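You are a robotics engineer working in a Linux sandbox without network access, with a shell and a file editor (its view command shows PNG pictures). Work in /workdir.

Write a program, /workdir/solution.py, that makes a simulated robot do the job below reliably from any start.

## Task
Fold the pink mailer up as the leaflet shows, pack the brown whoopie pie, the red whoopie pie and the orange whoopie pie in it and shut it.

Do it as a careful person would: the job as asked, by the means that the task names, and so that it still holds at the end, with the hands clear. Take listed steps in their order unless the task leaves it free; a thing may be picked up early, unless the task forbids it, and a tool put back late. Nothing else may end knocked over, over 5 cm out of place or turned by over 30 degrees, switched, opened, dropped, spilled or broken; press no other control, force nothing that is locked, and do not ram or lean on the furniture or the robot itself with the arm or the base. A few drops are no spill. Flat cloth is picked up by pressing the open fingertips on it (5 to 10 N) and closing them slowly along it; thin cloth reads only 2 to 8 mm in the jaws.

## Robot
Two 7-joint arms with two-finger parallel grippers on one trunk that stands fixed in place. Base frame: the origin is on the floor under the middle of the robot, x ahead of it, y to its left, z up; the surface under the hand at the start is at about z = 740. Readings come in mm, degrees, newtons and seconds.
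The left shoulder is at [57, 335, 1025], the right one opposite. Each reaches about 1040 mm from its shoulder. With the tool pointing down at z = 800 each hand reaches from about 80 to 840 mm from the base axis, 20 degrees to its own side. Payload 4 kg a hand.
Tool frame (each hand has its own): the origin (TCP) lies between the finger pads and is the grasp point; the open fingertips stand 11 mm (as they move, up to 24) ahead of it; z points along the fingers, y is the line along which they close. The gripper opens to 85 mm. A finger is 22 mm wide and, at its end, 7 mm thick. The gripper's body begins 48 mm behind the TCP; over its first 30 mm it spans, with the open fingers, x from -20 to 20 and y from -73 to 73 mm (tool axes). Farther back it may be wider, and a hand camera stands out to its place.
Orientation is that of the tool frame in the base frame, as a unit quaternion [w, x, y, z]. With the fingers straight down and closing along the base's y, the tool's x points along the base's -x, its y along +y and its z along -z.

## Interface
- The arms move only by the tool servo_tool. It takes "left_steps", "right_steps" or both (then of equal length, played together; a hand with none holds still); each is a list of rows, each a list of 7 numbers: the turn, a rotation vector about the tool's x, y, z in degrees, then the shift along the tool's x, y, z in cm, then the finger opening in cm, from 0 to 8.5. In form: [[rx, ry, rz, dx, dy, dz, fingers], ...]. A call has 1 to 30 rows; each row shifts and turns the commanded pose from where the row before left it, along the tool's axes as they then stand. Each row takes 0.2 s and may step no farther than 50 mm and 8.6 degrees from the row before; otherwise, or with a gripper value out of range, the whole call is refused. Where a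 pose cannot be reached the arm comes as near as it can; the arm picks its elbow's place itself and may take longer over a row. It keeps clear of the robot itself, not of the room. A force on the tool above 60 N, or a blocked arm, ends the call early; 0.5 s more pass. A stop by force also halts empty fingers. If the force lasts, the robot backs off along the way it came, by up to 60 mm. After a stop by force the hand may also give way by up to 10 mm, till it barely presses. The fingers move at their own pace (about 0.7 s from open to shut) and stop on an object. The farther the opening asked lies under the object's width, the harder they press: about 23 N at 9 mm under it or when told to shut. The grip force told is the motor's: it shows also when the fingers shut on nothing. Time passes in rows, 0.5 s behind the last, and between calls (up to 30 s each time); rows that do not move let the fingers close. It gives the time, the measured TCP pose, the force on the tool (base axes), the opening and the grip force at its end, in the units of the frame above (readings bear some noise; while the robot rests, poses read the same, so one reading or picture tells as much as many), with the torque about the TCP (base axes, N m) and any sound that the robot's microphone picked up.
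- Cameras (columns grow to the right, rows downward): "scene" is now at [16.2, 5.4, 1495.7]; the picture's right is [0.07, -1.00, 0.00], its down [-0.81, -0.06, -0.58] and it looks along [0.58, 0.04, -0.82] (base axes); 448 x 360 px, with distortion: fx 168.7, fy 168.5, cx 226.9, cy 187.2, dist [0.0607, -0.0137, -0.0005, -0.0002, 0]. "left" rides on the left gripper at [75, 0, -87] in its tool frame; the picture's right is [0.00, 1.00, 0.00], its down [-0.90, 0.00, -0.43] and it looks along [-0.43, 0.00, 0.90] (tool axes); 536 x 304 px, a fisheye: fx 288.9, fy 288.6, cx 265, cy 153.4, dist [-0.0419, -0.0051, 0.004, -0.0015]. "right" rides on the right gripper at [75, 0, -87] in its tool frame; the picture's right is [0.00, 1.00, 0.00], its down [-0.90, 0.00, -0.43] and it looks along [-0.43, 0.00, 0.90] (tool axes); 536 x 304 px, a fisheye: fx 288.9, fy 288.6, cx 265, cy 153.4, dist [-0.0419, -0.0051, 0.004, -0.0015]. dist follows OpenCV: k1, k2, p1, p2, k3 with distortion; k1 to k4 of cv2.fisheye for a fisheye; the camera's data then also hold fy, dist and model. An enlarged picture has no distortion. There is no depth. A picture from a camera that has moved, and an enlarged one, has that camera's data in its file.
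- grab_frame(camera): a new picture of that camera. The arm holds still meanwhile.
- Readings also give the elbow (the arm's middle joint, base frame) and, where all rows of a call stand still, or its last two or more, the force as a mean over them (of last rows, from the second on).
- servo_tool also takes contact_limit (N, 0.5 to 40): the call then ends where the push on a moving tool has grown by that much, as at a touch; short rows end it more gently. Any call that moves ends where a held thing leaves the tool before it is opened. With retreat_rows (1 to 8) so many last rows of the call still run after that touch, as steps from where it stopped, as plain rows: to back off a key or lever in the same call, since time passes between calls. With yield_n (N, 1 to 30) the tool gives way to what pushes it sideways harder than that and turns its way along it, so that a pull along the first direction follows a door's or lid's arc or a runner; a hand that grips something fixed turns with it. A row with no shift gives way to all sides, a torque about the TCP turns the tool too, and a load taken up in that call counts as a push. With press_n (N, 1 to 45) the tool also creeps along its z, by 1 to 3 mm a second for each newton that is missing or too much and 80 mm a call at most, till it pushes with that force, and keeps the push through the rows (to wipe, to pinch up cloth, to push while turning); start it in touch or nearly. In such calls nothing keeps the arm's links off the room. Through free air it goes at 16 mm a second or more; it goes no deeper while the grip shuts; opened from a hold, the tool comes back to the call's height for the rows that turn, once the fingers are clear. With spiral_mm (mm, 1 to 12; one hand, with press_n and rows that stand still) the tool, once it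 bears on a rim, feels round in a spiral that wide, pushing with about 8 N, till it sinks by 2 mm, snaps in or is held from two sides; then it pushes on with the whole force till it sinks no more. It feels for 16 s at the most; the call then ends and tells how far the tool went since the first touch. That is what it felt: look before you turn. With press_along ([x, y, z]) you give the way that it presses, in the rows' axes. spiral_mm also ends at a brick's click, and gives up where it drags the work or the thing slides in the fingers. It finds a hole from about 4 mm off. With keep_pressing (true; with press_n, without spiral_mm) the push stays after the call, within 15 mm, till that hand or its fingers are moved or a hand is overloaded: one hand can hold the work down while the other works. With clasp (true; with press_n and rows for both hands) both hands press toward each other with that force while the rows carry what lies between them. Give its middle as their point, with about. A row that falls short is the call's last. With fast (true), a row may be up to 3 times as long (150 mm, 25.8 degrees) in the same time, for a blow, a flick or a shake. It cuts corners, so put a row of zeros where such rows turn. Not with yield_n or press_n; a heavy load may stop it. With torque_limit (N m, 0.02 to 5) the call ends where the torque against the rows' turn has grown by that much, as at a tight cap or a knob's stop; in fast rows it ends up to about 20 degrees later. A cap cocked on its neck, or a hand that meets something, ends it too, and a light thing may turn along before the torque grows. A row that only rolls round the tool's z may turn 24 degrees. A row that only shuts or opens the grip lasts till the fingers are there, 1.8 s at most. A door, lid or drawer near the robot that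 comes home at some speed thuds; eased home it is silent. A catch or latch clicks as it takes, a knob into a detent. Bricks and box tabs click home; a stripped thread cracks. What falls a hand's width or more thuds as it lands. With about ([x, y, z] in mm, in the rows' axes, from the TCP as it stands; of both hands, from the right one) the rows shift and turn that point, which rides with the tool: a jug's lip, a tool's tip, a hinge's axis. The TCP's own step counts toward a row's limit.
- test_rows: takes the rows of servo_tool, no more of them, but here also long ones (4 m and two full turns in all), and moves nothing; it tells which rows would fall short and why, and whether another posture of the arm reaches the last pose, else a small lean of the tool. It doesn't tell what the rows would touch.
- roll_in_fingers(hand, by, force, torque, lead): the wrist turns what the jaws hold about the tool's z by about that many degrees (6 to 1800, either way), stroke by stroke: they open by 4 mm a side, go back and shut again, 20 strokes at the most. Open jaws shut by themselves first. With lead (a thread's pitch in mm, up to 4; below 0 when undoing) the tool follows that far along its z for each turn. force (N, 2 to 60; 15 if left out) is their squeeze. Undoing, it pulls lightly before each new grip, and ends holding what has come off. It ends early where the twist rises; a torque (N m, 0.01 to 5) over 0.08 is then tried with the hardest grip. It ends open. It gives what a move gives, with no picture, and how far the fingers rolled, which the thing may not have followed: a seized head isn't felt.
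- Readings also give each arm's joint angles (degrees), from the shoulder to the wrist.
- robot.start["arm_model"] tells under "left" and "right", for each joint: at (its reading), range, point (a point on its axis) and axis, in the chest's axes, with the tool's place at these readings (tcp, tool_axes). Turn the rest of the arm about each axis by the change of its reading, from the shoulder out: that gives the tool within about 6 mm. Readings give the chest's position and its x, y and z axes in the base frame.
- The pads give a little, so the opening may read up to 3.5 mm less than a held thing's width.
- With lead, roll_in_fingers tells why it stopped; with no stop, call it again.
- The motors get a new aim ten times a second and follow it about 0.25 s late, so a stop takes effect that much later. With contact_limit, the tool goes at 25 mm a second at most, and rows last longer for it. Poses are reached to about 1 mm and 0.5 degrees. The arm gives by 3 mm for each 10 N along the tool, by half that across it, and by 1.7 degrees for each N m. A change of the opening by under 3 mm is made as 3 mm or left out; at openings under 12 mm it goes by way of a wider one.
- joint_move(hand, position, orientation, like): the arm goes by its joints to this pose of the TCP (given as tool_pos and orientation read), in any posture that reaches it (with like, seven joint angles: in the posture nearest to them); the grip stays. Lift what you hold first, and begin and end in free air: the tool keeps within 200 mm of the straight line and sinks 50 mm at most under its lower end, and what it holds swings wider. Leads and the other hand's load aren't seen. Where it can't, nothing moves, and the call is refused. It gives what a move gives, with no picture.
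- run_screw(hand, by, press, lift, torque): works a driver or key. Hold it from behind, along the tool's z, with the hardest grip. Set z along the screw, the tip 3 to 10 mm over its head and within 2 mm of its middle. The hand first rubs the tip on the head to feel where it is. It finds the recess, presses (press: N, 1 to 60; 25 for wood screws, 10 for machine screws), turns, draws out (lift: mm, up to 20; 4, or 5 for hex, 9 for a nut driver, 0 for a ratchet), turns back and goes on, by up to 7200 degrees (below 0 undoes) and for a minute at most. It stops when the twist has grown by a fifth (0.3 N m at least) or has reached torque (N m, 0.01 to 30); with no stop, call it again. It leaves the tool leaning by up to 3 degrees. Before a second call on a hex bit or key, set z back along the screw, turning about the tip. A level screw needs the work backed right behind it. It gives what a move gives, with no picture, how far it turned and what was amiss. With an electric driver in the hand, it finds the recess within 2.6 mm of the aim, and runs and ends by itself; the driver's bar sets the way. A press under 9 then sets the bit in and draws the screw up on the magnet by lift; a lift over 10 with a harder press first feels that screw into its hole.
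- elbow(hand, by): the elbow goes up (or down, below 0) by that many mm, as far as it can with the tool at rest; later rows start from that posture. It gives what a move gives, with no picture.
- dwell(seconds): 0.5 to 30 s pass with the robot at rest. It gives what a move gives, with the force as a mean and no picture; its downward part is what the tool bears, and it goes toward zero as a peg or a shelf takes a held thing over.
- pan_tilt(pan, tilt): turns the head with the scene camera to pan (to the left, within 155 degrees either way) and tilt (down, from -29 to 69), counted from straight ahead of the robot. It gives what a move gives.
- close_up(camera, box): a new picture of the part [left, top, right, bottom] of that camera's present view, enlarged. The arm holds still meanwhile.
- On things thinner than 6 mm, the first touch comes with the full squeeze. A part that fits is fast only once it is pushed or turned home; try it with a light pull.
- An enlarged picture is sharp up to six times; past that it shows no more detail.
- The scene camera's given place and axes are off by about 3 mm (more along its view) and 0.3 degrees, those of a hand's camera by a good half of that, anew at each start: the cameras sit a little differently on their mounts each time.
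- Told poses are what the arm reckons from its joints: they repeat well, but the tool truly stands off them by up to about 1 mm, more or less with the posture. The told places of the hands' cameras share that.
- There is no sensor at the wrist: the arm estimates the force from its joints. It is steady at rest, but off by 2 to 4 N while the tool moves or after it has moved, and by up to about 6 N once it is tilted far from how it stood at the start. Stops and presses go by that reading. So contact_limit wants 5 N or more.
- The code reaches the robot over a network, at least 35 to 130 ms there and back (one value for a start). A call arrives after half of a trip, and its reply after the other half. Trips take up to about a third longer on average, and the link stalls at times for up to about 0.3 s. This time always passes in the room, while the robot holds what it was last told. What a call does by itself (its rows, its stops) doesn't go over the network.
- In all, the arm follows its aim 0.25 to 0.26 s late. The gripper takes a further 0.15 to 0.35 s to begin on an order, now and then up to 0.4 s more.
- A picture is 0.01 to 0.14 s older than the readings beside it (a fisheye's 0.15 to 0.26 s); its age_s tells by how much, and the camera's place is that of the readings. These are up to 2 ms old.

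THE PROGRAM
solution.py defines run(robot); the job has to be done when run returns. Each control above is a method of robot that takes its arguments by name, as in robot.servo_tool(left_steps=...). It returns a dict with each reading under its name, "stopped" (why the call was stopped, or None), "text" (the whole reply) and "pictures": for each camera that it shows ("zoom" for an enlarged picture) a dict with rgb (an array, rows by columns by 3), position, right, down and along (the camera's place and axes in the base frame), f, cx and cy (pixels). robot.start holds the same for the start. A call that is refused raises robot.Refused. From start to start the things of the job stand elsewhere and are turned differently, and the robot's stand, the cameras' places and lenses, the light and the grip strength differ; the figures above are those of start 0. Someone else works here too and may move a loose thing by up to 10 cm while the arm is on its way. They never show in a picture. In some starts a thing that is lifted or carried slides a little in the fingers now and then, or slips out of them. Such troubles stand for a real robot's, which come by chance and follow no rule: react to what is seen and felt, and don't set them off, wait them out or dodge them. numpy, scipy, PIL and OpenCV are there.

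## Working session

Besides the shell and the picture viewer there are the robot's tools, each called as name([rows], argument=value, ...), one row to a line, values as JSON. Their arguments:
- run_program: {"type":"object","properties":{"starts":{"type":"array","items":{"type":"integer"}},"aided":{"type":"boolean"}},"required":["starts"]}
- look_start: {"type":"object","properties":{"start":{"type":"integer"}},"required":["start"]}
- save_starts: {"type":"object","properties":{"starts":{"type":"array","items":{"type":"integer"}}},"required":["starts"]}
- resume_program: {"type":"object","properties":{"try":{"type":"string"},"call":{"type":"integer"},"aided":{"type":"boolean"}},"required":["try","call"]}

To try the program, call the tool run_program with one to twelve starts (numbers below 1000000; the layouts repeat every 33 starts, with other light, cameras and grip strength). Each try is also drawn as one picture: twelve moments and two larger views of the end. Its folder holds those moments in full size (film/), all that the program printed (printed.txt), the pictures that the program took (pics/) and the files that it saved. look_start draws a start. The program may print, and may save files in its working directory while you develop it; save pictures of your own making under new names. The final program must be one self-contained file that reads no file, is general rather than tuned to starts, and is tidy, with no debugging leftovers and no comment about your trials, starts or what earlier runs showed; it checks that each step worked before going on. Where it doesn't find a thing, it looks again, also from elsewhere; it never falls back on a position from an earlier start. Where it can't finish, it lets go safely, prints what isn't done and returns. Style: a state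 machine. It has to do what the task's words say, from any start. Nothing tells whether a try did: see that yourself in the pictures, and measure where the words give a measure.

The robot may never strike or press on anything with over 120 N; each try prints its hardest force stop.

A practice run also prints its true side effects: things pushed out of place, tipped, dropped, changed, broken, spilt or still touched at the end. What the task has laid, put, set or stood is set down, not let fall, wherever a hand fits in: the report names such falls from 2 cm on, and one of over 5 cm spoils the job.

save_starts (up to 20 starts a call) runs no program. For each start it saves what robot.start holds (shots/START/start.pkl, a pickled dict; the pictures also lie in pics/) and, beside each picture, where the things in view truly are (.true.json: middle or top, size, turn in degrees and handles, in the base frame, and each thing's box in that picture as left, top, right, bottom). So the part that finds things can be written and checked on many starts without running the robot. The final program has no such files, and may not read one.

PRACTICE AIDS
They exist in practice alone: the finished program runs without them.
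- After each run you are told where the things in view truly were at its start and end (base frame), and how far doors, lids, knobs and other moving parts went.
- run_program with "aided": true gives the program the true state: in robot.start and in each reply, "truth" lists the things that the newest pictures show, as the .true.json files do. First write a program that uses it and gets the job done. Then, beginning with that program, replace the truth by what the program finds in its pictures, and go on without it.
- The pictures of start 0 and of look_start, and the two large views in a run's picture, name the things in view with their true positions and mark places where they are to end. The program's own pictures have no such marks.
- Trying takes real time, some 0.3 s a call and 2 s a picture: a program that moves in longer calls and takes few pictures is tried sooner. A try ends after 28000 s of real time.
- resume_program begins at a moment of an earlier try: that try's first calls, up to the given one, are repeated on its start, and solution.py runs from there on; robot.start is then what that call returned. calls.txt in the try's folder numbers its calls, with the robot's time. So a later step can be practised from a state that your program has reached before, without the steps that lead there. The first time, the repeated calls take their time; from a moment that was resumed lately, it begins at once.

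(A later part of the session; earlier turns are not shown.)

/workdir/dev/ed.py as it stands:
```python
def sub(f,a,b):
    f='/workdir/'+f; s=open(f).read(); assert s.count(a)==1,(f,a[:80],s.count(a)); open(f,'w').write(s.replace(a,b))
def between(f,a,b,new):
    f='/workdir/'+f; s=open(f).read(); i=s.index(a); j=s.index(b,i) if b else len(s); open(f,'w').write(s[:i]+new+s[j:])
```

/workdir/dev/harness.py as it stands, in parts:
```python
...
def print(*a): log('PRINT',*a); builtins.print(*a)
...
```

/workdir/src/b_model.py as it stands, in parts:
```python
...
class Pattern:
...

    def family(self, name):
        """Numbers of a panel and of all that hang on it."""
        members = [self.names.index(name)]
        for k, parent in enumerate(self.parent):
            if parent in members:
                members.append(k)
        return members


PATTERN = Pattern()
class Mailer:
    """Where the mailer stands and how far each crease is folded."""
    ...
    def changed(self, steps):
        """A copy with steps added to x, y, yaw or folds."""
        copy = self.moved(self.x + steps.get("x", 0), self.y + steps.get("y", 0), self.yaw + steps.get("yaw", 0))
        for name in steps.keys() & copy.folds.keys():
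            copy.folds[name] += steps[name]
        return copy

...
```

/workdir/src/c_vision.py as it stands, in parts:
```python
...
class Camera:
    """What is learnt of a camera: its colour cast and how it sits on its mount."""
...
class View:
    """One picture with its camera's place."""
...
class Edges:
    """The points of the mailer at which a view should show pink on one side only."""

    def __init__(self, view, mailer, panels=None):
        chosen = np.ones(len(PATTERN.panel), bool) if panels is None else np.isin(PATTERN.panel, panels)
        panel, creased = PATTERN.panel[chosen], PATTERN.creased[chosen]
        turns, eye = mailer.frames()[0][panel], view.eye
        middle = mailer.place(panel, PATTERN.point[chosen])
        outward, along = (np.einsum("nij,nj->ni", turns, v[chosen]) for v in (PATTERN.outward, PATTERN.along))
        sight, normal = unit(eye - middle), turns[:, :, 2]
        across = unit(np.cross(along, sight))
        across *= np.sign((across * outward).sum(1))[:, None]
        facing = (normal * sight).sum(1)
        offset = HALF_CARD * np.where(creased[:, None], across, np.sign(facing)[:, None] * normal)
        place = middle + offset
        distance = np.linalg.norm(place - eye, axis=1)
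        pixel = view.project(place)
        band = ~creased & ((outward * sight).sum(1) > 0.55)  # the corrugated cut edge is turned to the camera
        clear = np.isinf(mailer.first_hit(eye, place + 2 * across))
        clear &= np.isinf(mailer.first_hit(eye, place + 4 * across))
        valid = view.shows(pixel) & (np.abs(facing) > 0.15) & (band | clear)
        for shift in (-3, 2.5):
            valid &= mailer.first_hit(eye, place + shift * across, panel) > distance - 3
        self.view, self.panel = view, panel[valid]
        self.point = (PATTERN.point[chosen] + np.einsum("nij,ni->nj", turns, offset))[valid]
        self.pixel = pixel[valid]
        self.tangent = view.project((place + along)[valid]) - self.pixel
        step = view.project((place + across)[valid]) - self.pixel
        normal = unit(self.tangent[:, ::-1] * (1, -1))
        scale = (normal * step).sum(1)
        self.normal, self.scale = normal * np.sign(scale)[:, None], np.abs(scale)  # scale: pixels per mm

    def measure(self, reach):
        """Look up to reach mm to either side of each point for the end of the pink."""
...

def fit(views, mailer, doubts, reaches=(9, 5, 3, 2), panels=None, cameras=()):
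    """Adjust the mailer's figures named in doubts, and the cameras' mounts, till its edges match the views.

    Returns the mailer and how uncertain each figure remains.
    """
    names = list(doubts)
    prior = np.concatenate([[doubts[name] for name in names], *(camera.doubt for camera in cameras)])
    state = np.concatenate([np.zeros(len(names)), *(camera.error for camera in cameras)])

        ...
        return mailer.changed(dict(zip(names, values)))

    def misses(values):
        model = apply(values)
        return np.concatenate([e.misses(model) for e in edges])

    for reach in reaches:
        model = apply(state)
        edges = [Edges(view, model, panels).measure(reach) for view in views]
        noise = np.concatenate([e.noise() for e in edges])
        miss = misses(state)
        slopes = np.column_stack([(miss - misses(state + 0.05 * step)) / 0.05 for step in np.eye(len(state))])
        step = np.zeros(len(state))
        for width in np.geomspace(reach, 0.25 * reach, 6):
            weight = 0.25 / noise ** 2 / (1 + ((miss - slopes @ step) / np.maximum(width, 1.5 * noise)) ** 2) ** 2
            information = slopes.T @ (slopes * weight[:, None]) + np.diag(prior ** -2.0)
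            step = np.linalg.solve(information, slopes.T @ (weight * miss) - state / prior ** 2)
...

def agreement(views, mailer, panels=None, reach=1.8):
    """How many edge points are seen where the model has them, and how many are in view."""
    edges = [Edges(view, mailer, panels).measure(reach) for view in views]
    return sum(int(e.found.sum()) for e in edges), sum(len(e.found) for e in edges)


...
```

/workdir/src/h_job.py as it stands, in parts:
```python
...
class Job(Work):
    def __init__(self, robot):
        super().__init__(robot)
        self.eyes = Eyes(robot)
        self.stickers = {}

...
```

```bash
cd /workdir; cat dev/ik.py dev/reach.py dev/fake.py
```

```text
import numpy as np,pickle,cv2
from scipy.spatial.transform import Rotation as Ro
S=pickle.load(open('/workdir/shots/17/start.pkl','rb'))
class Arm:
    def __init__(s,h):
        m=S['arm_model'][h]; s.h=h; s.at=np.array(m['at']); s.rng=np.array(m['range']); s.P=np.array(m['point'])+S['chest position']; s.A=np.array(m['axis']); s.A/=np.linalg.norm(s.A,axis=1)[:,None]
        s.tcp=np.array(m['tcp'])+S['chest position']; s.ax=np.array(m['tool_axes']).T; s.q=np.array([-70,5,-58,108,4,70,100.])
    def fk(s,q):
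        R=np.eye(3); t=np.zeros(3); P=[];A=[]
        for k in range(7):
            P.append(R@s.P[k]+t); A.append(R@s.A[k])
            r=cv2.Rodrigues(s.A[k]*np.radians(q[k]-s.at[k]))[0]; t=R@(s.P[k]-r@s.P[k])+t; R=R@r
        return R@s.tcp+t,R@s.ax,np.array(P),np.array(A)
    def solve(s,p,R,it=6):
        q=s.q.copy()
        for i in range(it*4):
            p0,R0,P,A=s.fk(q); e=np.r_[(p-p0)/300,cv2.Rodrigues(R@R0.T)[0][:,0]]
            if i>=it and np.abs(e).max()<2e-3: break
            J=np.vstack([np.cross(A,p0-P).T/300,A.T])
            m=np.minimum(q-s.rng[:,0],s.rng[:,1]-q); sg=np.sign(s.rng.mean(1)-q)
            g=np.r_[np.cross(A[:3],P[3]-P[:3])[:,2]/400,0,0,0,0]*.15+sg*np.maximum(0,1-m/20)**2*.6*np.array([1,1,1,0,1,1,1])
            free=np.ones(7,bool)
            for _ in range(3):
                Jf=J*free; Ji=Jf.T@np.linalg.inv(Jf@Jf.T+1e-4*np.eye(6)); d=Ji@e+(np.eye(7)-Ji@Jf)@(g*free)*(i<it); d=np.degrees(d); d*=min(1,8/np.abs(d).max())
                bad=((q+d<s.rng[:,0])|(q+d>s.rng[:,1]))&free
                if not bad.any(): break
                free&=~bad
            q=np.clip(q+d,*s.rng.T)
        s.q=q; p0,R0,P,A=s.fk(q); s.pts=P
        return np.linalg.norm(p-p0),np.degrees(np.linalg.norm(cv2.Rodrigues(R@R0.T)[0]))
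if __name__=='__main__':
    for h in('left','right'):
        a=Arm(h); p,R,P,A=a.fk(np.array(S[h+'_joint angles'])); print(p,S[h+'_tool_pos'],R.round(2),P[3],S[h+'_elbow'])
# reach.py x0 y0 x1 y1 : IK follow of the fake script
from fake import *
import ik
def check(a,script=script,verbose=False):
    f=Fake(); W=Work(f); script(W,f,*a); tags=list(dict.fromkeys(t for t,_ in f.log)); arms={h:ik.Arm(h) for h in HANDS}; out=[]
    for h in HANDS:
        for _ in range(8): arms[h].solve(*f.log[0][1][h][:2])
    last={h:None for h in HANDS}
    for t in tags:
        L=[s for u,s in f.log if u==t]; bad=[]
        for h in HANDS:
            E=[];Q=[];B=[]
            for s in L:
                key=(s[h][0].tobytes(),s[h][1].tobytes())
                if key!=last[h] or not E: e=arms[h].solve(*s[h][:2],it=3); last[h]=key
                E.append(e); Q.append(arms[h].q); P=arms[h].pts
                o=ik_other[h]; seg=np.linspace(P[3],s[h][0]-120*s[h][1][:,2],2); seg=np.vstack([np.linspace(P[3],P[5],8),np.linspace(P[5],s[h][0]-120*s[h][1][:,2],6)])
                B.append((np.hypot(np.hypot(*(seg[:,:2]-o).T),np.maximum(0,seg[:,2]-1060)).min(),P[3][2]))
            E=np.max(E,0); Q=np.array(Q); B=np.min(B,0); m=np.minimum(Q-arms[h].rng[:,0],arms[h].rng[:,1]-Q).min(0)
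            if E[0]>1.5 or E[1]>1 or m[[0,1,2,4,5,6]].min()<4 or B[0]<150 or B[1]<950 or verbose: bad.append('%s err %.0f/%.0f j%s body %.0f elb %.0f'%(h[0],*E,{k+1:int(m[k]) for k in range(7) if m[k]<(20 if verbose else 6)},*B))
        if bad: out.append('  %s: %s'%(t,' | '.join(bad)))
    return out
ik_other={LEFT:vec(60,-330),RIGHT:vec(60,330)}
def one(a): return str(a)+'\n'+'\n'.join(check(a))
if __name__=='__main__':
    from multiprocessing import Pool
    cases=[tuple(float(v) for v in c.split(',')) for c in sys.argv[1:]]
    for o in Pool(4).map(one,cases): print(o)
from vis import *
import clear
class Fake:
    class Refused(Exception): pass
    def __init__(s):
        s.start=pickle.load(open('/workdir/shots/17/start.pkl','rb')); s.r=dict(s.start); s.log=[]; s.tag=''; s.t=0; s.calls=0
        s.p={h:np.array(s.r[h+'_tool_pos']) for h in HANDS}; s.R={h:Rotation.from_quat(np.roll(s.r[h+'_orientation'],-1)).as_matrix() for h in HANDS}; s.w={h:85 for h in HANDS}
    def reply(s,stopped=None):
        r=dict(s.r,text='',stopped=stopped); s.calls+=1
        for h in HANDS: r[h+'_tool_pos']=s.p[h].copy(); r[h+'_orientation']=np.roll(Rotation.from_matrix(s.R[h]).as_quat(),1); r[h+'_width']=s.w[h]
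        return r
    def servo_tool(s,**k):
        hs=[h for h in HANDS if h+'_steps' in k]; n=len(k[hs[0]+'_steps']); assert n<=30
        if 'contact_limit' in k: n=max(1,n-2)
        for i in range(n):
            for h in hs:
                row=np.array(k[h+'_steps'][i]); assert np.linalg.norm(row[:3])<8.6 and np.linalg.norm(row[3:6])<5 and 0<=row[6]<=8.5,row
                s.p[h]=s.p[h]+s.R[h]@row[3:6]*10; s.R[h]=s.R[h]@rotation(row[:3]); s.w[h]=row[6]*10
            s.log.append((s.tag,{h:(s.p[h],s.R[h],s.w[h]) for h in HANDS})); s.t+=.2
        s.t+=.6
        return s.reply('touch' if 'contact_limit' in k else None)
    def dwell(s,seconds): s.t+=seconds; return s.reply()
def body(p,R,w,k=3): return np.concatenate([v[::k] for v in clear.hand(int(round(w/4)*4)).values()])@R.T+p
def script(W,f,x0,y0,x1,y1):
    def T(t): f.tag=t
    W.mailer=Mailer(x0,y0,-90,740); T('park')
    W.arms.travel({h:[W.pose(h,(SIDE[h]*150,0,150),(SIDE[h]*15,0),90)] for h in HANDS}); f.log=[]
    T('under'); W.get_under_lid(True); T('back'); W.fold_back_wall(156)
    T('front'); W.hold(RIGHT,(80,22,3),(45,-5),0,30,67); W.fold_front_wall(156)
    T('shove'); W.push_back(x1-x0); W.mailer=Mailer(x1,y0,-90,740)
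    for h in (RIGHT,LEFT):
        T('brace '+OTHER[h]); W.brace(OTHER[h]); T('ears '+h); W.fold_ear(h,-1,155); W.fold_ear(h,1,155)
    for h in (LEFT,RIGHT):
        if h==RIGHT: T('brace '+OTHER[h]); W.brace(OTHER[h])
        T('lift '+h); W.pick_up_side(h,5); W.stand_up_side(h); T('roll '+h); W.roll_side(h); W.lock_side(h)
    T('left'); W.arms.travel({LEFT:[W.lifted(LEFT,120),W.pose(LEFT,(-300,-50,150),(-10,-10))]}); W.push_left(y1-y0); W.mailer=Mailer(x1,y1,-90,740)
    for h in (LEFT,RIGHT):
        T('rim '+OTHER[h]); W.arms.travel({h:[W.lifted(h,30),W.beside(h)]}); W.hold_rim(OTHER[h]); T('wing '+h); W.fold_wing(h,110,18)
    T('flap'); W.bend_flap(111,0,118); T('lower'); W.lower_lid(108); T('tuck'); W.tuck_flap(44,61,0); T('press'); W.press_lid(19)
if __name__=='__main__':
    from scipy.spatial import cKDTree
    a=[float(v) for v in sys.argv[1:]]; f=Fake(); W=Work(f); script(W,f,*a); print('time',f.t,'calls',f.calls)
    tags=list(dict.fromkeys(t for t,_ in f.log))
    for t in tags:
        L=[s for u,s in f.log if u==t]; out=''
        for h in HANDS:
            d=[np.linalg.norm(s[h][0]-309.5*s[h][1][:,2]-W.arms.shoulder[h]) for s in L]; out+=' %s %3.0f..%3.0f%s'%(h[0],min(d),max(d),'!' if max(d)>730 or min(d)<250 else ' ')
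        hd=min(cKDTree(body(*s[LEFT],6)).query(body(*s[RIGHT],6),distance_upper_bound=200)[0].min() for s in L[::2])
        print('%-12s'%t,out,'hands %.0f'%hd)
```

```bash
cd /workdir; cat dev/fitik.py; cat dev/vis.py; cat dev/calls.py; grep -h "grip_height\|packed_pies" runs/06[12]*/log.txt | head -40; cat runs/062_start5/log.txt | head -90
```

```text
import sys; sys.path.insert(0,'/workdir/dev')
import ik,calls,numpy as np,cv2
from scipy.spatial.transform import Rotation as Ro
np.set_printoptions(precision=0,suppress=True,linewidth=200)
def follow(a,q,p,R,W,lam,sc):
    for i in range(4):
        p0,R0,P,A=a.fk(q); e=np.r_[(p-p0)/sc,cv2.Rodrigues(R@R0.T)[0][:,0]]; J=np.vstack([np.cross(A,p0-P).T/sc,A.T])*W
        q=q+np.degrees(W*(J.T@np.linalg.solve(J@J.T+lam*np.eye(6),e)))
    return q
def swivel(a,q):
    P=a.fk(q)[2]; u=P[5]-P[1]; u/=np.linalg.norm(u); e=P[3]-P[1]; up=np.array([0,0,1.])-u*u[2]; up/=np.linalg.norm(up); return np.degrees(np.arctan2(np.cross(up,e)@u,up@e))
def cases(run):
    L=calls.load(run)
    for c0,c1 in zip(L,L[1:]):
        if c1[1]!='servo_tool' or c1[4]: continue
        for h in('left','right'):
            if h+'_steps' in c1[2] and np.abs(np.array(c0[3][h][0])-c1[3][h][0]).max()>12: yield c1[0],h,np.array(c0[3][h][0]),np.array(c1[2][h+'_steps']),np.array(c1[3][h][0])
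if __name__=='__main__':
  A={h:ik.Arm(h) for h in('left','right')}
  for n,h,q0,rows,q1 in list(cases('062_start5'))[::3]:
    a=A[h]; q=q0; p,R=a.fk(q)[:2]
    for r in rows: p=p+R@r[3:6]*10; R=R@cv2.Rodrigues(np.radians(r[:3]))[0]; q=follow(a,q,p,R,np.ones(7),1e-4,500)
    print(n,h[0],len(rows),'sw0 %.0f real %.0f minnorm %.0f'%(swivel(a,q0),swivel(a,q1),swivel(a,q)),q1)
import sys,pickle,json,time; sys.path.insert(0,'/workdir/dev')
import glob
src=''.join(open(f).read() for f in sorted(glob.glob('/workdir/src/[a-z]_*.py')))
exec(compile(src,'all.py','exec'))
from PIL import Image
np.set_printoptions(precision=2,suppress=True,linewidth=200)
def overlay(view,m,k=2,reach=2,panels=None):
    im=cv2.resize(view.picture['rgb'],None,fx=k,fy=k,interpolation=cv2.INTER_CUBIC)
    e=Edges(view,m,panels).measure(reach)
    for p,f in zip(e.pixel,e.found): cv2.circle(im,tuple(((p+.5)*k*8-4).round().astype(int)),11,(0,255,0) if f else (0,0,255),-1,cv2.LINE_AA,3)
    return im
def save(ims,cols,width=1500):
    h=max(i.shape[0] for i in ims); w=max(i.shape[1] for i in ims); M=np.zeros(((len(ims)+cols-1)//cols*h,cols*w,3),np.uint8)
    for k,i in enumerate(ims): M[k//cols*h:k//cols*h+i.shape[0],k%cols*w:k%cols*w+i.shape[1]]=i
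    if M.shape[1]>width: M=cv2.resize(M,None,fx=width/M.shape[1],fy=width/M.shape[1],interpolation=cv2.INTER_AREA)
    Image.fromarray(M).save('/workdir/view/a.png')
def shot(s):
    from geo import things
    return pickle.load(open(f'/workdir/shots/{s}/start.pkl','rb')),things(s)
def loadpic(path):
    d=json.load(open(path+'.json')); d={k:np.array(v) if isinstance(v,list) else v for k,v in d.items()}; d['rgb']=np.array(Image.open(path+'.png').convert('RGB')); return d
import pickle,sys,glob,numpy as np
def load(run):
    f=open(glob.glob('/workdir/runs/'+run+'*')[0]+'/calls.pkl','rb'); L=[]
    while True:
        try: L.append(pickle.load(f))
        except EOFError: return L
if __name__=='__main__':
    np.set_printoptions(precision=0,suppress=True,linewidth=200)
    a,b=int(sys.argv[2]),int(sys.argv[3])
    for n,name,k,R,st,tx in load(sys.argv[1]):
        if a<=n<=b: print(n,name[:5],*['%s j%s p%s f%s'%(h[0],np.array(R[h][0]),np.array(R[h][1]),np.array(R[h][3])) for h in R if h[0] in sys.argv[4]],(st or '')[:30])
   272 t508 grip_height [] 12.3 grip 1.8
   274 t513 grip_height [] 12.4 grip 2.2
   279 packed_pies [array([-30.9,  19.6])] truth [array([-29.2,  19.5])]
   283 packed_pies [array([-59.9,  18.3])] truth [array([-59.3,  20.2])]
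   296 t536 grip_height [] 11.9 grip 2.3
   298 t541 grip_height [] 11.7 grip 1.8
   303 packed_pies [array([25.2, 18.1]), array([-59.1,  23.4])] truth [array([-59.1,  20.2]), array([27.1, 18. ])]
   307 packed_pies [array([54.2, 18.4]), array([-60. ,  20.4])] truth [array([-58.1,  20.3]), array([57.1, 18.3])]
   320 t564 grip_height [] 11.8 grip 1.9
   322 t570 grip_height [] 11.5 grip 1.8
   327 packed_pies [array([55.2, 18.4]), array([-3.7, -7.2]), array([-60. ,  20.4])] truth [array([-58.4,  20.6]), array([56.8, 18.6]), array([-0.1, -5.9])]
   261 t513 grip_height [] 12.2 grip 1.8
   263 t518 grip_height [] 12.1 grip 2.0
   268 packed_pies [array([-27. ,  19.5])] truth [array([-27.1,  20. ])]
   272 packed_pies [array([-57.2,  20.7])] truth [array([-58.2,  19.1])]
   285 t543 grip_height [] 12.1 grip 2.3
   287 t548 grip_height []  grip 2.3
    self.lower_pie(*place, self.grip_height())
  File "solution.py", line 1522, in grip_height
   293 t556 grip_height [] 12.7 grip 1.8
   295 t562 grip_height [] 13.8 grip 1.7
   300 packed_pies [array([-29.1,  17.9])] truth [array([-28. ,  20.9])]
   304 packed_pies [array([-57.1,  17.8])] truth [array([-58. ,  20.8])]
   317 t586 grip_height [] 12.9 grip 1.5
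   319 t591 grip_height [] 12.9 grip 1.8
   324 packed_pies [array([26.9, 17.1]), array([-57.1,  17.8])] truth [array([-58.4,  20.7]), array([27.6, 19. ])]
   328 packed_pies [array([53.9, 17.2]), array([-59.1,  17.8])] truth [array([-58.4,  20.7]), array([56.6, 19.1])]
   341 t614 grip_height [] 12.6 grip 1.8
   343 t618 grip_height [] 12.3 grip 2.0
   348 packed_pies [array([56.9, 19.2]), array([-1., -7.]), array([-57.1,  18.8])] truth [array([-58.3,  21.5]), array([56.7, 19.8]), array([-0.2, -5.3])]
0 t0 == survey
   12 t24 calibrate 633 -125 175.2 mv 0 err 0.8 0.5 -0.3 
13 t24 == lay_at_edge
   18 t30 look 633 -124 175.1 mv 0 err 0.9 0.6 -0.4 
   25 t44 slide_blank []  
   28 t44 look 626 -210 181.6 mv 7 err 1.6 -0.0 -0.1 
   33 t51 look 625 -210 181.7 mv 0 err 1.4 -0.2 -0.1 
   41 t72 slide_blank []  
   44 t72 look 538 -260 268.3 mv 9 err 0.9 0.1 0.0 
   49 t75 look 538 -260 268.3 mv 0 err 1.2 -0.1 0.0 
   56 t86 slide_blank []  
   59 t86 look 499 -260 -90.0 mv 1 err 1.1 0.9 -0.0 
59 t86 == calibrate_all
   74 t123 calibrate 497 -260 -89.9 mv 0 err -0.9 0.6 0.1 
74 t123 == raise_back_wall
   77 t123 look 497 -261 -89.8 mv 0 err -0.8 0.4 0.2 
   89 t144 look 493 -260 -89.3 mv 5 err -0.6 0.7 0.1 back 15/15 lid 10/11
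   102 t179 look 492 -260 -89.2 mv 2 err -2.1 -0.1 0.2 back 91/? lid -20/? Lbe -42/? Rbe -43/-41
102 t179 == raise_front_wall
   109 t185 look 492 -260 -89.2 mv 1 err -2.4 0.2 0.2 
   122 t212 look 496 -260 -90.3 mv 7 err -1.2 0.0 0.2 front 94/93 Lfe -35/-36 Rfe -35/-36
122 t212 == move_to_bench
   129 t219 look 528 -260 -90.1 mv 4 err -0.0 0.2 -0.1 
129 t219 == fold_ears
   139 t238 look 529 -261 -90.1 mv 2 err 0.1 -0.2 -0.1 
   146 t258 look 531 -262 -89.5 mv 3 err -0.2 0.4 0.0 Rfe 86/88
   153 t277 look 531 -262 -89.4 mv 1 err -0.6 0.1 0.0 Rbe 83/85
   164 t301 look 530 -261 -89.3 mv 2 err -0.8 0.2 0.1 
   171 t320 look 531 -261 -89.3 mv 1 err -1.0 0.2 0.2 Lfe 88/88
   178 t339 look 532 -261 -89.4 mv 1 err -0.0 0.6 0.1 Lbe 86/86
178 t339 == close_left_side
   192 t360 look 533 -262 -89.5 mv 1 err -0.4 0.5 0.0 Lo 15/15 Lt 9/9 Li 10/8
   200 t387 look 532 -262 -88.5 mv 3 err 0.3 1.0 0.3 Lo 49/51 Lt 32/34 Li 9/2
   call 212 servo_tool ['heard: click']
   216 t416 look 533 -262 -88.5 mv 0 err -0.4 0.7 0.3 Lo 90/90 Lt 82/86 Li 90/93
216 t416 == close_right_side
   227 t441 look 533 -264 -88.6 mv 2 err -0.1 -0.8 0.2 Lt 82/86
   241 t463 look 534 -264 -88.5 mv 2 err 0.0 -0.3 0.4 Lt 82/86 Ro 14/16 Rt 11/9 Ri 8/8
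   249 t489 look 535 -265 -88.6 mv 1 err 0.6 -0.0 0.2 Lt 82/86 Ro 48/? Rt 32/35 Ri 11/2
   call 261 servo_tool ['heard: click']
   265 t520 look 535 -265 -88.8 mv 1 err 0.0 1.3 0.0 Lt 82/86 Ro 90/90 Rt 81/95 Ri 90/84
265 t520 == bring_near
   272 t530 look 534 -264 -88.8 mv 1 err 0.3 0.8 0.1 Lt 82/86 Rt 81/95 Ri 90/84
   276 t540 push_left [55]  
   281 t544 look 537 -209 -90.2 mv 8 err -0.0 1.0 0.3 Lt 82/86 Rt 81/95 Ri 90/85
281 t544 == pack
   290 home_in_on_pie brown [658.9 218.9 785.3] err [-3.1  0.9 -0.2]
   293 t556 grip_height [] 12.7 grip 1.8
   295 t562 grip_height [] 13.8 grip 1.7
   300 packed_pies [array([-29.1,  17.9])] truth [array([-28. ,  20.9])]
   304 packed_pies [array([-57.1,  17.8])] truth [array([-58. ,  20.8])]
   307 t574 look 537 -209 -90.2 mv 0 err 0.1 0.7 0.3 Lt 82/86 Rt 81/95 Ri 90/85
   314 home_in_on_pie red [619.  145.4 785.3] err [-3.   0.4 -0.2]
   317 t586 grip_height [] 12.9 grip 1.5
   319 t591 grip_height [] 12.9 grip 1.8
   324 packed_pies [array([26.9, 17.1]), array([-57.1,  17.8])] truth [array([-58.4,  20.7]), array([27.6, 19. ])]
   328 packed_pies [array([53.9, 17.2]), array([-59.1,  17.8])] truth [array([-58.4,  20.7]), array([56.6, 19.1])]
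   331 t604 look 536 -209 -90.2 mv 1 err -0.7 0.8 0.3 Rt 81/95 Ri 90/85
   338 home_in_on_pie orange [578.9  71.9 784.3] err [-2.1  0.9 -1.2]
   341 t614 grip_height [] 12.6 grip 1.8
   343 t618 grip_height [] 12.3 grip 2.0
   348 packed_pies [array([56.9, 19.2]), array([-1., -7.]), array([-57.1,  18.8])] truth [array([-58.3,  21.5]), array([56.7, 19.8]), array([-0.2, -5.3])]
   351 t625 look 537 -209 -90.2 mv 1 err 0.1 0.7 0.3 Lt 82/86 Rt 81/95 Ri 90/85
351 t625 == fold_wings
   360 t636 look 537 -209 -90.2 mv 0 err -0.1 0.7 -0.2 lid -21/-21 Lt 82/86 Rt 81/95 Ri 90/85
   371 t662 look 537 -210 -90.0 mv 1 err 0.0 -0.1 0.0 lid -23/-22 Lt 81/86 Lw 92/93 Rt 81/95 Ri 90/85
   380 t670 look 533 -211 -91.0 mv 7 err 0.0 -0.6 0.7 lid -24/-21 Lt 81/86 Rt 81/94
   391 t696 look 533 -211 -91.2 mv 1 err -0.7 0.1 -0.0 lid -26/-22 Lt 82/86 Rt 81/94 Rw 94/93
391 t696 == crease_flap
   399 t719 bend_flap [113, 0, 118] 2.9 
   402 t719 look 534 -211 -91.0 mv 1 err -0.4 -0.1 0.2 lid -20/-20 flap 62/67 Lt 82/86
402 t719 == crease_lid
   415 t757 look 529 -212 -93.6 mv 12 err -0.1 0.3 0.4 lid 47/48 flap 69/66 Lt 82/86 Rt 81/94
415 t757 == tuck_in
   424 t775 look 529 -212 -93.7 mv 1 err -0.4 0.2 0.3 lid 67/69 flap 100/104 Lt 82/86 Rt 81/94
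424 t775 == press_shut
   434 t800 look 528 -211 -93.7 mv 1 err -0.5 1.0 0.3 lid 90/92 Lt 82/86 Rt 81/94 Ri 90/85
```

```bash
cd /workdir; cat > dev/t_scan.py <<'EOF'
from vis import *
def load(f):
    d=pickle.load(open(f,'rb')); views=[]
    for name,pic,grey,err in d['views']:
        c=Camera(name); c.grey=grey; c.error=err; views.append(View(pic,c))
    return d,views
COURSE={'ear':[(-45,),(105,)],'wing':[(-10,),(125,)],'front':[(0,),(110,)],'back':[(0,),(110,)],'flap':[(0,),(115,)],'lid':[(-30,),(95,)],
 'outer':[(0,0,0),(16,9,8),(51,36,2),(60,50,55),(90,90,90)]}
def one(f):
    d,views=load(f)
    if not d['truth'] or not d['args'] or not isinstance(d['args'][0],str): return []
    m=Mailer(**d['after']); t=Mailer(**d['truth']); out=[]
    for c in d['args']:
        k=c.split()[-1]
        if k not in COURSE: continue
        names=[c] if k!='outer' else [c.replace('outer',x) for x in('outer','top','inner')]
        st=np.array(COURSE[k],float); cand=np.vstack([np.linspace(a,b,int(np.abs(b-a).max()/5)+1) for a,b in zip(st,st[1:])])
        panels=[PATTERN.names.index(n) for n in names]; R=[]; t0=time.time()
        for v in cand:
            mm=m.changed({}); mm.folds.update(zip(names,v)); R.append(agreement(views,mm,panels,2.5))
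        R=np.array(R); cur=np.array([m.folds[n] for n in names]); here=agreement(views,m,panels,2.5)
        far=np.abs(cand-cur).max(1)>20; j=np.where(far,R[:,0]-0.3*(R[:,1]-R[:,0]),-99).argmax()
        out.append('%s %-16s %4.0f/%4.0f here %3d/%3d  other %4.0f %3d/%3d  %.1fs'%(f[5:8]+f[14:].replace('/look','')[:-4],c,cur[0],t.folds[c],*here,cand[j][0],*R[j],time.time()-t0))
    return out
if __name__=='__main__':
    from multiprocessing import Pool
    fs=sorted(f for p in sys.argv[1:] for f in glob.glob('runs/'+p+'*/look_*.pkl'))
    L=[l for o in Pool(4).map(one,fs) for l in o]
    print('\n'.join(sorted(L,key=lambda l:(l.split()[1:-7][-1:],l))))
EOF
nproc; python3 dev/t_scan.py 062_start5 062_start17 061 | cut -c1-90
```

```text
2
0625_192 left outer         15/  15 here 105/114  other   86  15/ 41  0.6s
06217_160 left outer         16/  16 here 112/115  other   90  18/ 40  0.7s
06217_209 right outer        15/  16 here 108/113  other   90  17/ 65  0.7s
06217_217 right outer        51/  16 here  97/119  other   55  21/ 50  0.7s
0625_241 right outer        14/  16 here  81/116  other   90  18/ 65  0.6s
0625_249 right outer        48/  16 here 118/120  other   64   5/ 46  0.6s
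0625_200 left outer         49/  51 here 109/118  other   64  12/ 45  0.6s
0625_402 flap               62/  67 here   0/  0  other  115  46/100  0.2s
0625_122 front              94/  93 here  43/102  other   60  36/ 93  0.4s
06217_090 front              94/  94 here  56/106  other   60  38/ 91  0.3s
0610_339 lid               -22/ -21 here   4/  4  other    5   0/  3  0.5s
0610_350 left wing          91/  93 here  13/ 13  other  115  24/ 43  0.5s
0610_350 lid               -23/ -22 here   6/  6  other   35   0/  2  0.5s
0610_359 lid               -22/ -21 here   4/  4  other    5   0/  3  0.4s
0610_370 lid               -22/ -22 here   4/  6  other   30   1/  3  0.5s
0610_370 right wing         92/  92 here  29/ 29  other  115  10/ 11  0.6s
0610_381 flap               62/  67 here   0/  4  other  115  46/ 91  0.5s
0610_381 lid               -21/ -21 here   2/  5  other   30   1/  2  0.6s
0610_394 flap               66/  67 here  48/ 53  other  105  57/ 70  0.5s
0610_394 lid                48/  49 here  37/ 40  other   70  31/ 38  0.5s
06217_058 back               15/  14 here   0/  0  other   95   0/ 18  0.4s
06217_058 lid                10/  10 here   8/ 10  other  -30   0/  7  0.5s
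06217_071 back               92/  14 here   0/  7  other   15   0/  2  0.5s
06217_071 left back ear     -42/   0 here  36/ 39  other   85   1/  6  0.5s
06217_071 lid               -21/  10 here   5/  9  other   30   0/  2  0.5s
06217_071 right back ear    -41/ -40 here  40/ 42  other   25   3/ 21  0.6s
06217_090 left front ear    -39/ -38 here  33/ 60  other   70  10/ 13  0.6s
06217_090 right front ear   -38/ -38 here  41/ 53  other  105   4/ 16  0.6s
06217_114 right front ear    87/  88 here  21/ 31  other   60  17/ 29  0.6s
06217_121 right back ear     85/  86 here  23/ 32  other   60  10/ 26  0.7s
06217_139 left front ear     85/  87 here  17/ 26  other   65  18/ 35  0.6s
06217_146 left back ear      85/  86 here  11/ 18  other  105  14/ 45  0.6s
06217_168 left outer         51/  51 here  65/ 87  other   57  38/ 86  0.7s
06217_184 left outer         90/  90 here  15/ 23  other    5  14/ 94  0.7s
06217_233 right outer        90/  90 here  44/ 50  other   54   0/ 38  0.6s
0625_089 back               15/  15 here   0/  0  other  100   0/ 16  0.4s
0625_089 lid                10/  11 here   5/ 10  other  -25   0/  7  0.4s
0625_102 back               91/  15 here   2/  7  other   20   0/  2  0.4s
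0625_102 left back ear     -42/   0 here  35/ 42  other   55   6/ 30  0.5s
0625_102 lid               -20/  11 here   6/  9  other   40   0/  1  0.5s
0625_102 right back ear    -43/ -41 here  41/ 42  other   35   3/ 20  0.5s
0625_122 left front ear    -35/ -36 here  37/ 60  other  100   1/  2  0.5s
0625_122 right front ear   -35/ -36 here  43/ 53  other   25   3/ 18  0.5s
0625_146 right front ear    86/  88 here  22/ 31  other   50  17/ 29  0.6s
0625_153 right back ear     83/  85 here  23/ 26  other   55  11/ 26  0.5s
0625_171 left front ear     88/  88 here  22/ 30  other   55  17/ 36  0.6s
0625_178 left back ear      86/  86 here  15/ 18  other   65   9/ 18  0.5s
0625_216 left outer         90/  90 here  43/ 52  other   60   3/ 62  0.6s
0625_265 right outer        90/  90 here  42/ 49  other   54   1/ 40  0.6s
0625_360 lid               -21/ -21 here   4/  4  other    5   0/  3  0.5s
0625_371 left wing          92/  93 here  37/ 41  other  115  26/ 42  0.5s
0625_371 lid               -23/ -22 here   4/  6  other   15   1/  4  0.2s
0625_380 lid               -24/ -21 here   4/  4  other    5   1/  3  0.2s
0625_391 lid               -26/ -22 here   4/  6  other   30   1/  3  0.2s
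0625_391 right wing         94/  93 here  24/ 29  other  115   6/ 10  0.5s
0625_402 lid               -20/ -20 here   3/  4  other   30   1/  4  0.2s
0625_415 flap               69/  66 here  38/ 47  other   90  51/ 72  0.2s
0625_415 lid                47/  48 here  33/ 38  other   95  29/ 62  0.2s
0625_424 flap              100/ 104 here  31/ 34  other   80  35/ 40  0.2s
0625_424 lid                67/  69 here  41/ 71  other   95  39/ 62  0.3s
0625_434 lid                90/  92 here  34/ 34  other   65  35/ 37  0.2s
```

```bash
cd /workdir; grep -n "panels" src/c_vision.py src/h_job.py; grep -n "family" src/*.py; python3 - <<'EOF'
import sys; sys.path.insert(0,'dev')
from ed import *
sub('src/b_model.py','''    def family(self, name):
        """Numbers of a panel and of all that hang on it."""
        members = [self.names.index(name)]
        for k, parent in enumerate(self.parent):
            if parent in members:
                members.append(k)
        return members
''','''    def moved_by(self, name):
        """Which of the points move when the named panel turns about its crease."""
        family = [self.names.index(name)]
        for k, parent in enumerate(self.parent):
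            if parent in family:
                family.append(k)
        return np.isin(self.panel, family) & ~(self.creased & (self.panel == family[0]))
''')
sub('src/c_vision.py','''    def __init__(self, view, mailer, panels=None):
        chosen = np.ones(len(PATTERN.panel), bool) if panels is None else np.isin(PATTERN.panel, panels)
''','''    def __init__(self, view, mailer, chosen=slice(None)):
''')
sub('src/c_vision.py','reaches=(9, 5, 3, 2), panels=None, cameras=()','reaches=(9, 5, 3, 2), cameras=()')
sub('src/c_vision.py','Edges(view, model, panels).measure(reach)','Edges(view, model).measure(reach)')
sub('src/c_vision.py','def agreement(views, mailer, panels=None, reach=1.8):','def agreement(views, mailer, chosen=slice(None), reach=1.8):')
sub('src/c_vision.py','Edges(view, mailer, panels).measure(reach)','Edges(view, mailer, chosen).measure(reach)')
EOF
sed -i 's/def overlay(view,m,k=2,reach=2,panels=None)/def overlay(view,m,k=2,reach=2,panels=slice(None))/' dev/vis.py
cat > dev/t_scan.py <<'EOF'
from vis import *
def load(f):
    d=pickle.load(open(f,'rb')); views=[]
    for name,pic,grey,err in d['views']:
        c=Camera(name); c.grey=grey; c.error=err; views.append(View(pic,c))
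    return d,views
COURSE={'ear':[(-45,),(90,)],'wing':[(-10,),(95,)],'front':[(0,),(95,)],'back':[(0,),(95,)],'flap':[(0,),(110,)],'lid':[(-25,),(90,)],
 'outer':[(0,0,0),(16,9,8),(51,36,2),(60,50,55),(90,90,90)]}
def curve(views,m,c):
    k=c.split()[-1]; names=[c] if k!='outer' else [c.replace('outer',x) for x in('outer','top','inner')]
    st=np.array(COURSE[k],float); cand=np.vstack([np.linspace(a,b,int(np.abs(b-a).max()/3)+1) for a,b in zip(st,st[1:])])
    ch=PATTERN.moved_by(c); R=[]
    for v in cand:
        mm=m.changed({}); mm.folds.update(zip(names,v)); R.append(agreement(views,mm,ch,3))
    R=np.array(R); cur=np.array([m.folds[n] for n in names]); here=np.array(agreement(views,m,ch,3))
    far=np.abs(cand-cur).max(1)>15; M=2*R[:,0]-R[:,1]; j=np.where(far,M,-999).argmax()
    return '%-15s %3.0f: %3d/%3d vs %3.0f: %d/%d  margin %d'%(c,cur[0],*here,cand[j][0],*R[j],2*here[0]-here[1]-M[j])
def one(a):
    f,g=a
    d,views=load(f)
    if not d['truth'] or not d['args'] or not isinstance(d['args'][0],str): return []
    m=Mailer(**d['after']); out=[]; d0,v0=load(g); m0=Mailer(**d0['after'])
    for c in d['args']:
        if c.split()[-1] not in COURSE or (c.endswith('ear') and len(d['args'])>1) or abs(m.folds[c]-m0.folds[c])<8: continue
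        out.append(curve(views,m,c)+' '+f[5:8]+f[14:].replace('/look','')[:-4]+'   BEFORE '+curve(v0,m0,c)[15:])
    return out
if __name__=='__main__':
    from multiprocessing import Pool
    fs=sorted(f for p in sys.argv[1:] for f in glob.glob('runs/'+p+'*/look_*.pkl'))
    L=[l for o in Pool(2).map(one,list(zip(fs[1:],fs))) for l in o]
    print('\n'.join(sorted(L,key=lambda l:(l[:15].split()[-1],l[16:]))))
EOF
python3 dev/t_scan.py 062_start5 062_start17 061 | cut -c1-130
```

```text
src/c_vision.py:107:    def __init__(self, view, mailer, panels=None):
src/c_vision.py:108:        chosen = np.ones(len(PATTERN.panel), bool) if panels is None else np.isin(PATTERN.panel, panels)
src/c_vision.py:168:def fit(views, mailer, doubts, reaches=(9, 5, 3, 2), panels=None, cameras=()):
src/c_vision.py:188:        edges = [Edges(view, model, panels).measure(reach) for view in views]
src/c_vision.py:201:def agreement(views, mailer, panels=None, reach=1.8):
src/c_vision.py:203:    edges = [Edges(view, mailer, panels).measure(reach) for view in views]
src/b_model.py:82:    def family(self, name):
back             15: 176/251 vs  95: 0/163  margin 264 06217_058   BEFORE    0: 169/173 vs  80: 28/149  margin 258
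back             15: 198/241 vs  95: 2/165  margin 316 0625_089   BEFORE    0: 184/195 vs  58: 24/154  margin 279
back             91: 280/316 vs   0: 8/226  margin 454 0625_102   BEFORE   15: 198/241 vs  95: 2/165  margin 316
back             92: 277/311 vs   0: 12/226  margin 445 06217_071   BEFORE   15: 176/251 vs  95: 0/163  margin 264
right back ear   83:  15/ 17 vs  12: 6/21  margin 22 0625_153   BEFORE  -41:  33/ 35 vs  36: 1/9  margin 38
left back ear    85:   2/  9 vs  15: 6/20  margin 3 06217_146   BEFORE  -41:  42/ 42 vs  39: 1/9  margin 49
left front ear   85:   8/ 17 vs   9: 8/17  margin 0 06217_139   BEFORE  -38:  57/ 65 vs   9: 3/18  margin 61
right back ear   85:  14/ 23 vs  12: 7/23  margin 14 06217_121   BEFORE  -41:  36/ 38 vs  42: 1/9  margin 41
left back ear    86:   6/  9 vs  63: 1/9  margin 10 0625_178   BEFORE  -41:  42/ 42 vs  42: 1/9  margin 49
right front ear  86:  13/ 21 vs  51: 10/19  margin 4 0625_146   BEFORE  -35:  55/ 64 vs   0: 0/3  margin 49
right front ear  87:  12/ 21 vs   9: 6/12  margin 3 06217_114   BEFORE  -37:  54/ 64 vs   0: 0/3  margin 47
left front ear   88:  13/ 20 vs   9: 7/17  margin 9 0625_171   BEFORE  -36:  55/ 64 vs   3: 3/21  margin 61
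flap             62:   0/  0 vs   0: 0/44  margin 44 0625_402   BEFORE    0:  44/ 46 vs  76: 2/6  margin 44
flap             62:   0/  4 vs 110: 6/50  margin 34 0610_381   BEFORE    0:  28/ 46 vs  58: 0/3  margin 13
flap            100:   3/  4 vs  79: 5/10  margin 2 0625_424   BEFORE   69:  21/ 21 vs  86: 9/17  margin 20
front            94:  78/153 vs  61: 10/135  margin 118 06217_090   BEFORE    0: 112/133 vs  74: 13/52  margin 117
front            94:  82/149 vs  77: 23/165  margin 134 0625_122   BEFORE    0:  86/133 vs  67: 10/68  margin 87
lid              10: 160/210 vs -25: 9/167  margin 259 06217_058   BEFORE    0: 127/131 vs  81: 29/111  margin 176
lid              10: 171/199 vs -25: 14/170  margin 285 0625_089   BEFORE    0: 142/145 vs  87: 34/134  margin 205
lid              47:  49/ 97 vs  75: 56/111  margin 0 0625_415   BEFORE  -20:  32/ 65 vs  72: 36/108  margin 35
lid              48:  69/110 vs  75: 31/91  margin 57 0610_394   BEFORE  -21:  16/ 47 vs  72: 37/106  margin 17
lid              67:  49/ 77 vs  90: 0/4  margin 25 0625_424   BEFORE   47:  49/ 97 vs  75: 56/111  margin 0
lid              90:   0/  0 vs  39: 27/36  margin -18 0625_434   BEFORE   67:  49/ 77 vs  90: 0/4  margin 25
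lid             -20: 202/225 vs  32: 0/50  margin 229 0625_102   BEFORE   10: 171/199 vs -25: 14/170  margin 285
lid             -21: 200/223 vs  32: 0/50  margin 227 06217_071   BEFORE   10: 160/210 vs -25: 9/167  margin 259
right outer      14:  82/116 vs  88: 17/46  margin 60 0625_241   BEFORE    0:  95/117 vs  90: 21/53  margin 84
left outer       15: 105/114 vs  85: 17/25  margin 87 0625_192   BEFORE    0:  82/114 vs  88: 23/27  margin 31
right outer      15: 109/113 vs  88: 18/46  margin 115 06217_209   BEFORE    0:  95/112 vs  88: 18/47  margin 89
left outer       16: 112/115 vs  90: 18/23  margin 96 06217_160   BEFORE    0:  84/118 vs  90: 20/26  margin 36
right outer      48: 118/120 vs  55: 18/50  margin 130 0625_249   BEFORE   14:  82/116 vs  88: 17/46  margin 60
left outer       49: 109/118 vs  62: 13/39  margin 113 0625_200   BEFORE   15: 105/114 vs  85: 17/25  margin 87
left outer       51:  74/ 87 vs  54: 51/90  margin 49 06217_168   BEFORE   16: 112/115 vs  90: 18/23  margin 96
right outer      51: 108/119 vs  55: 21/50  margin 105 06217_217   BEFORE   15: 109/113 vs  88: 18/46  margin 115
left outer       90:  16/ 23 vs  78: 0/46  margin 55 06217_184   BEFORE   51:  74/ 87 vs  54: 51/90  margin 49
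left outer       90:  27/ 35 vs  76: 15/52  margin 41 0625_216   BEFORE   49: 109/118 vs  62: 13/39  margin 113
right outer      90:  43/ 49 vs  54: 2/38  margin 71 0625_265   BEFORE   48: 118/120 vs  55: 18/50  margin 130
right outer      90:  45/ 50 vs  54: 0/38  margin 78 06217_233   BEFORE   51: 108/119 vs  55: 21/50  margin 105
left wing        91:   2/  2 vs  74: 6/30  margin 20 0610_350   BEFORE    0:  42/ 45 vs  17: 26/43  margin 30
left wing        92:  13/ 16 vs  74: 1/10  margin 18 0625_371   BEFORE    0:  45/ 45 vs  80: 0/1  margin 46
right wing       92:  19/ 19 vs   2: 7/33  margin 38 0610_370   BEFORE    0:  44/ 45 vs  32: 6/22  margin 53
right wing       94:  20/ 21 vs  -1: 10/39  margin 38 0625_391   BEFORE    0:  45/ 45 vs  77: 6/22  margin 55
```

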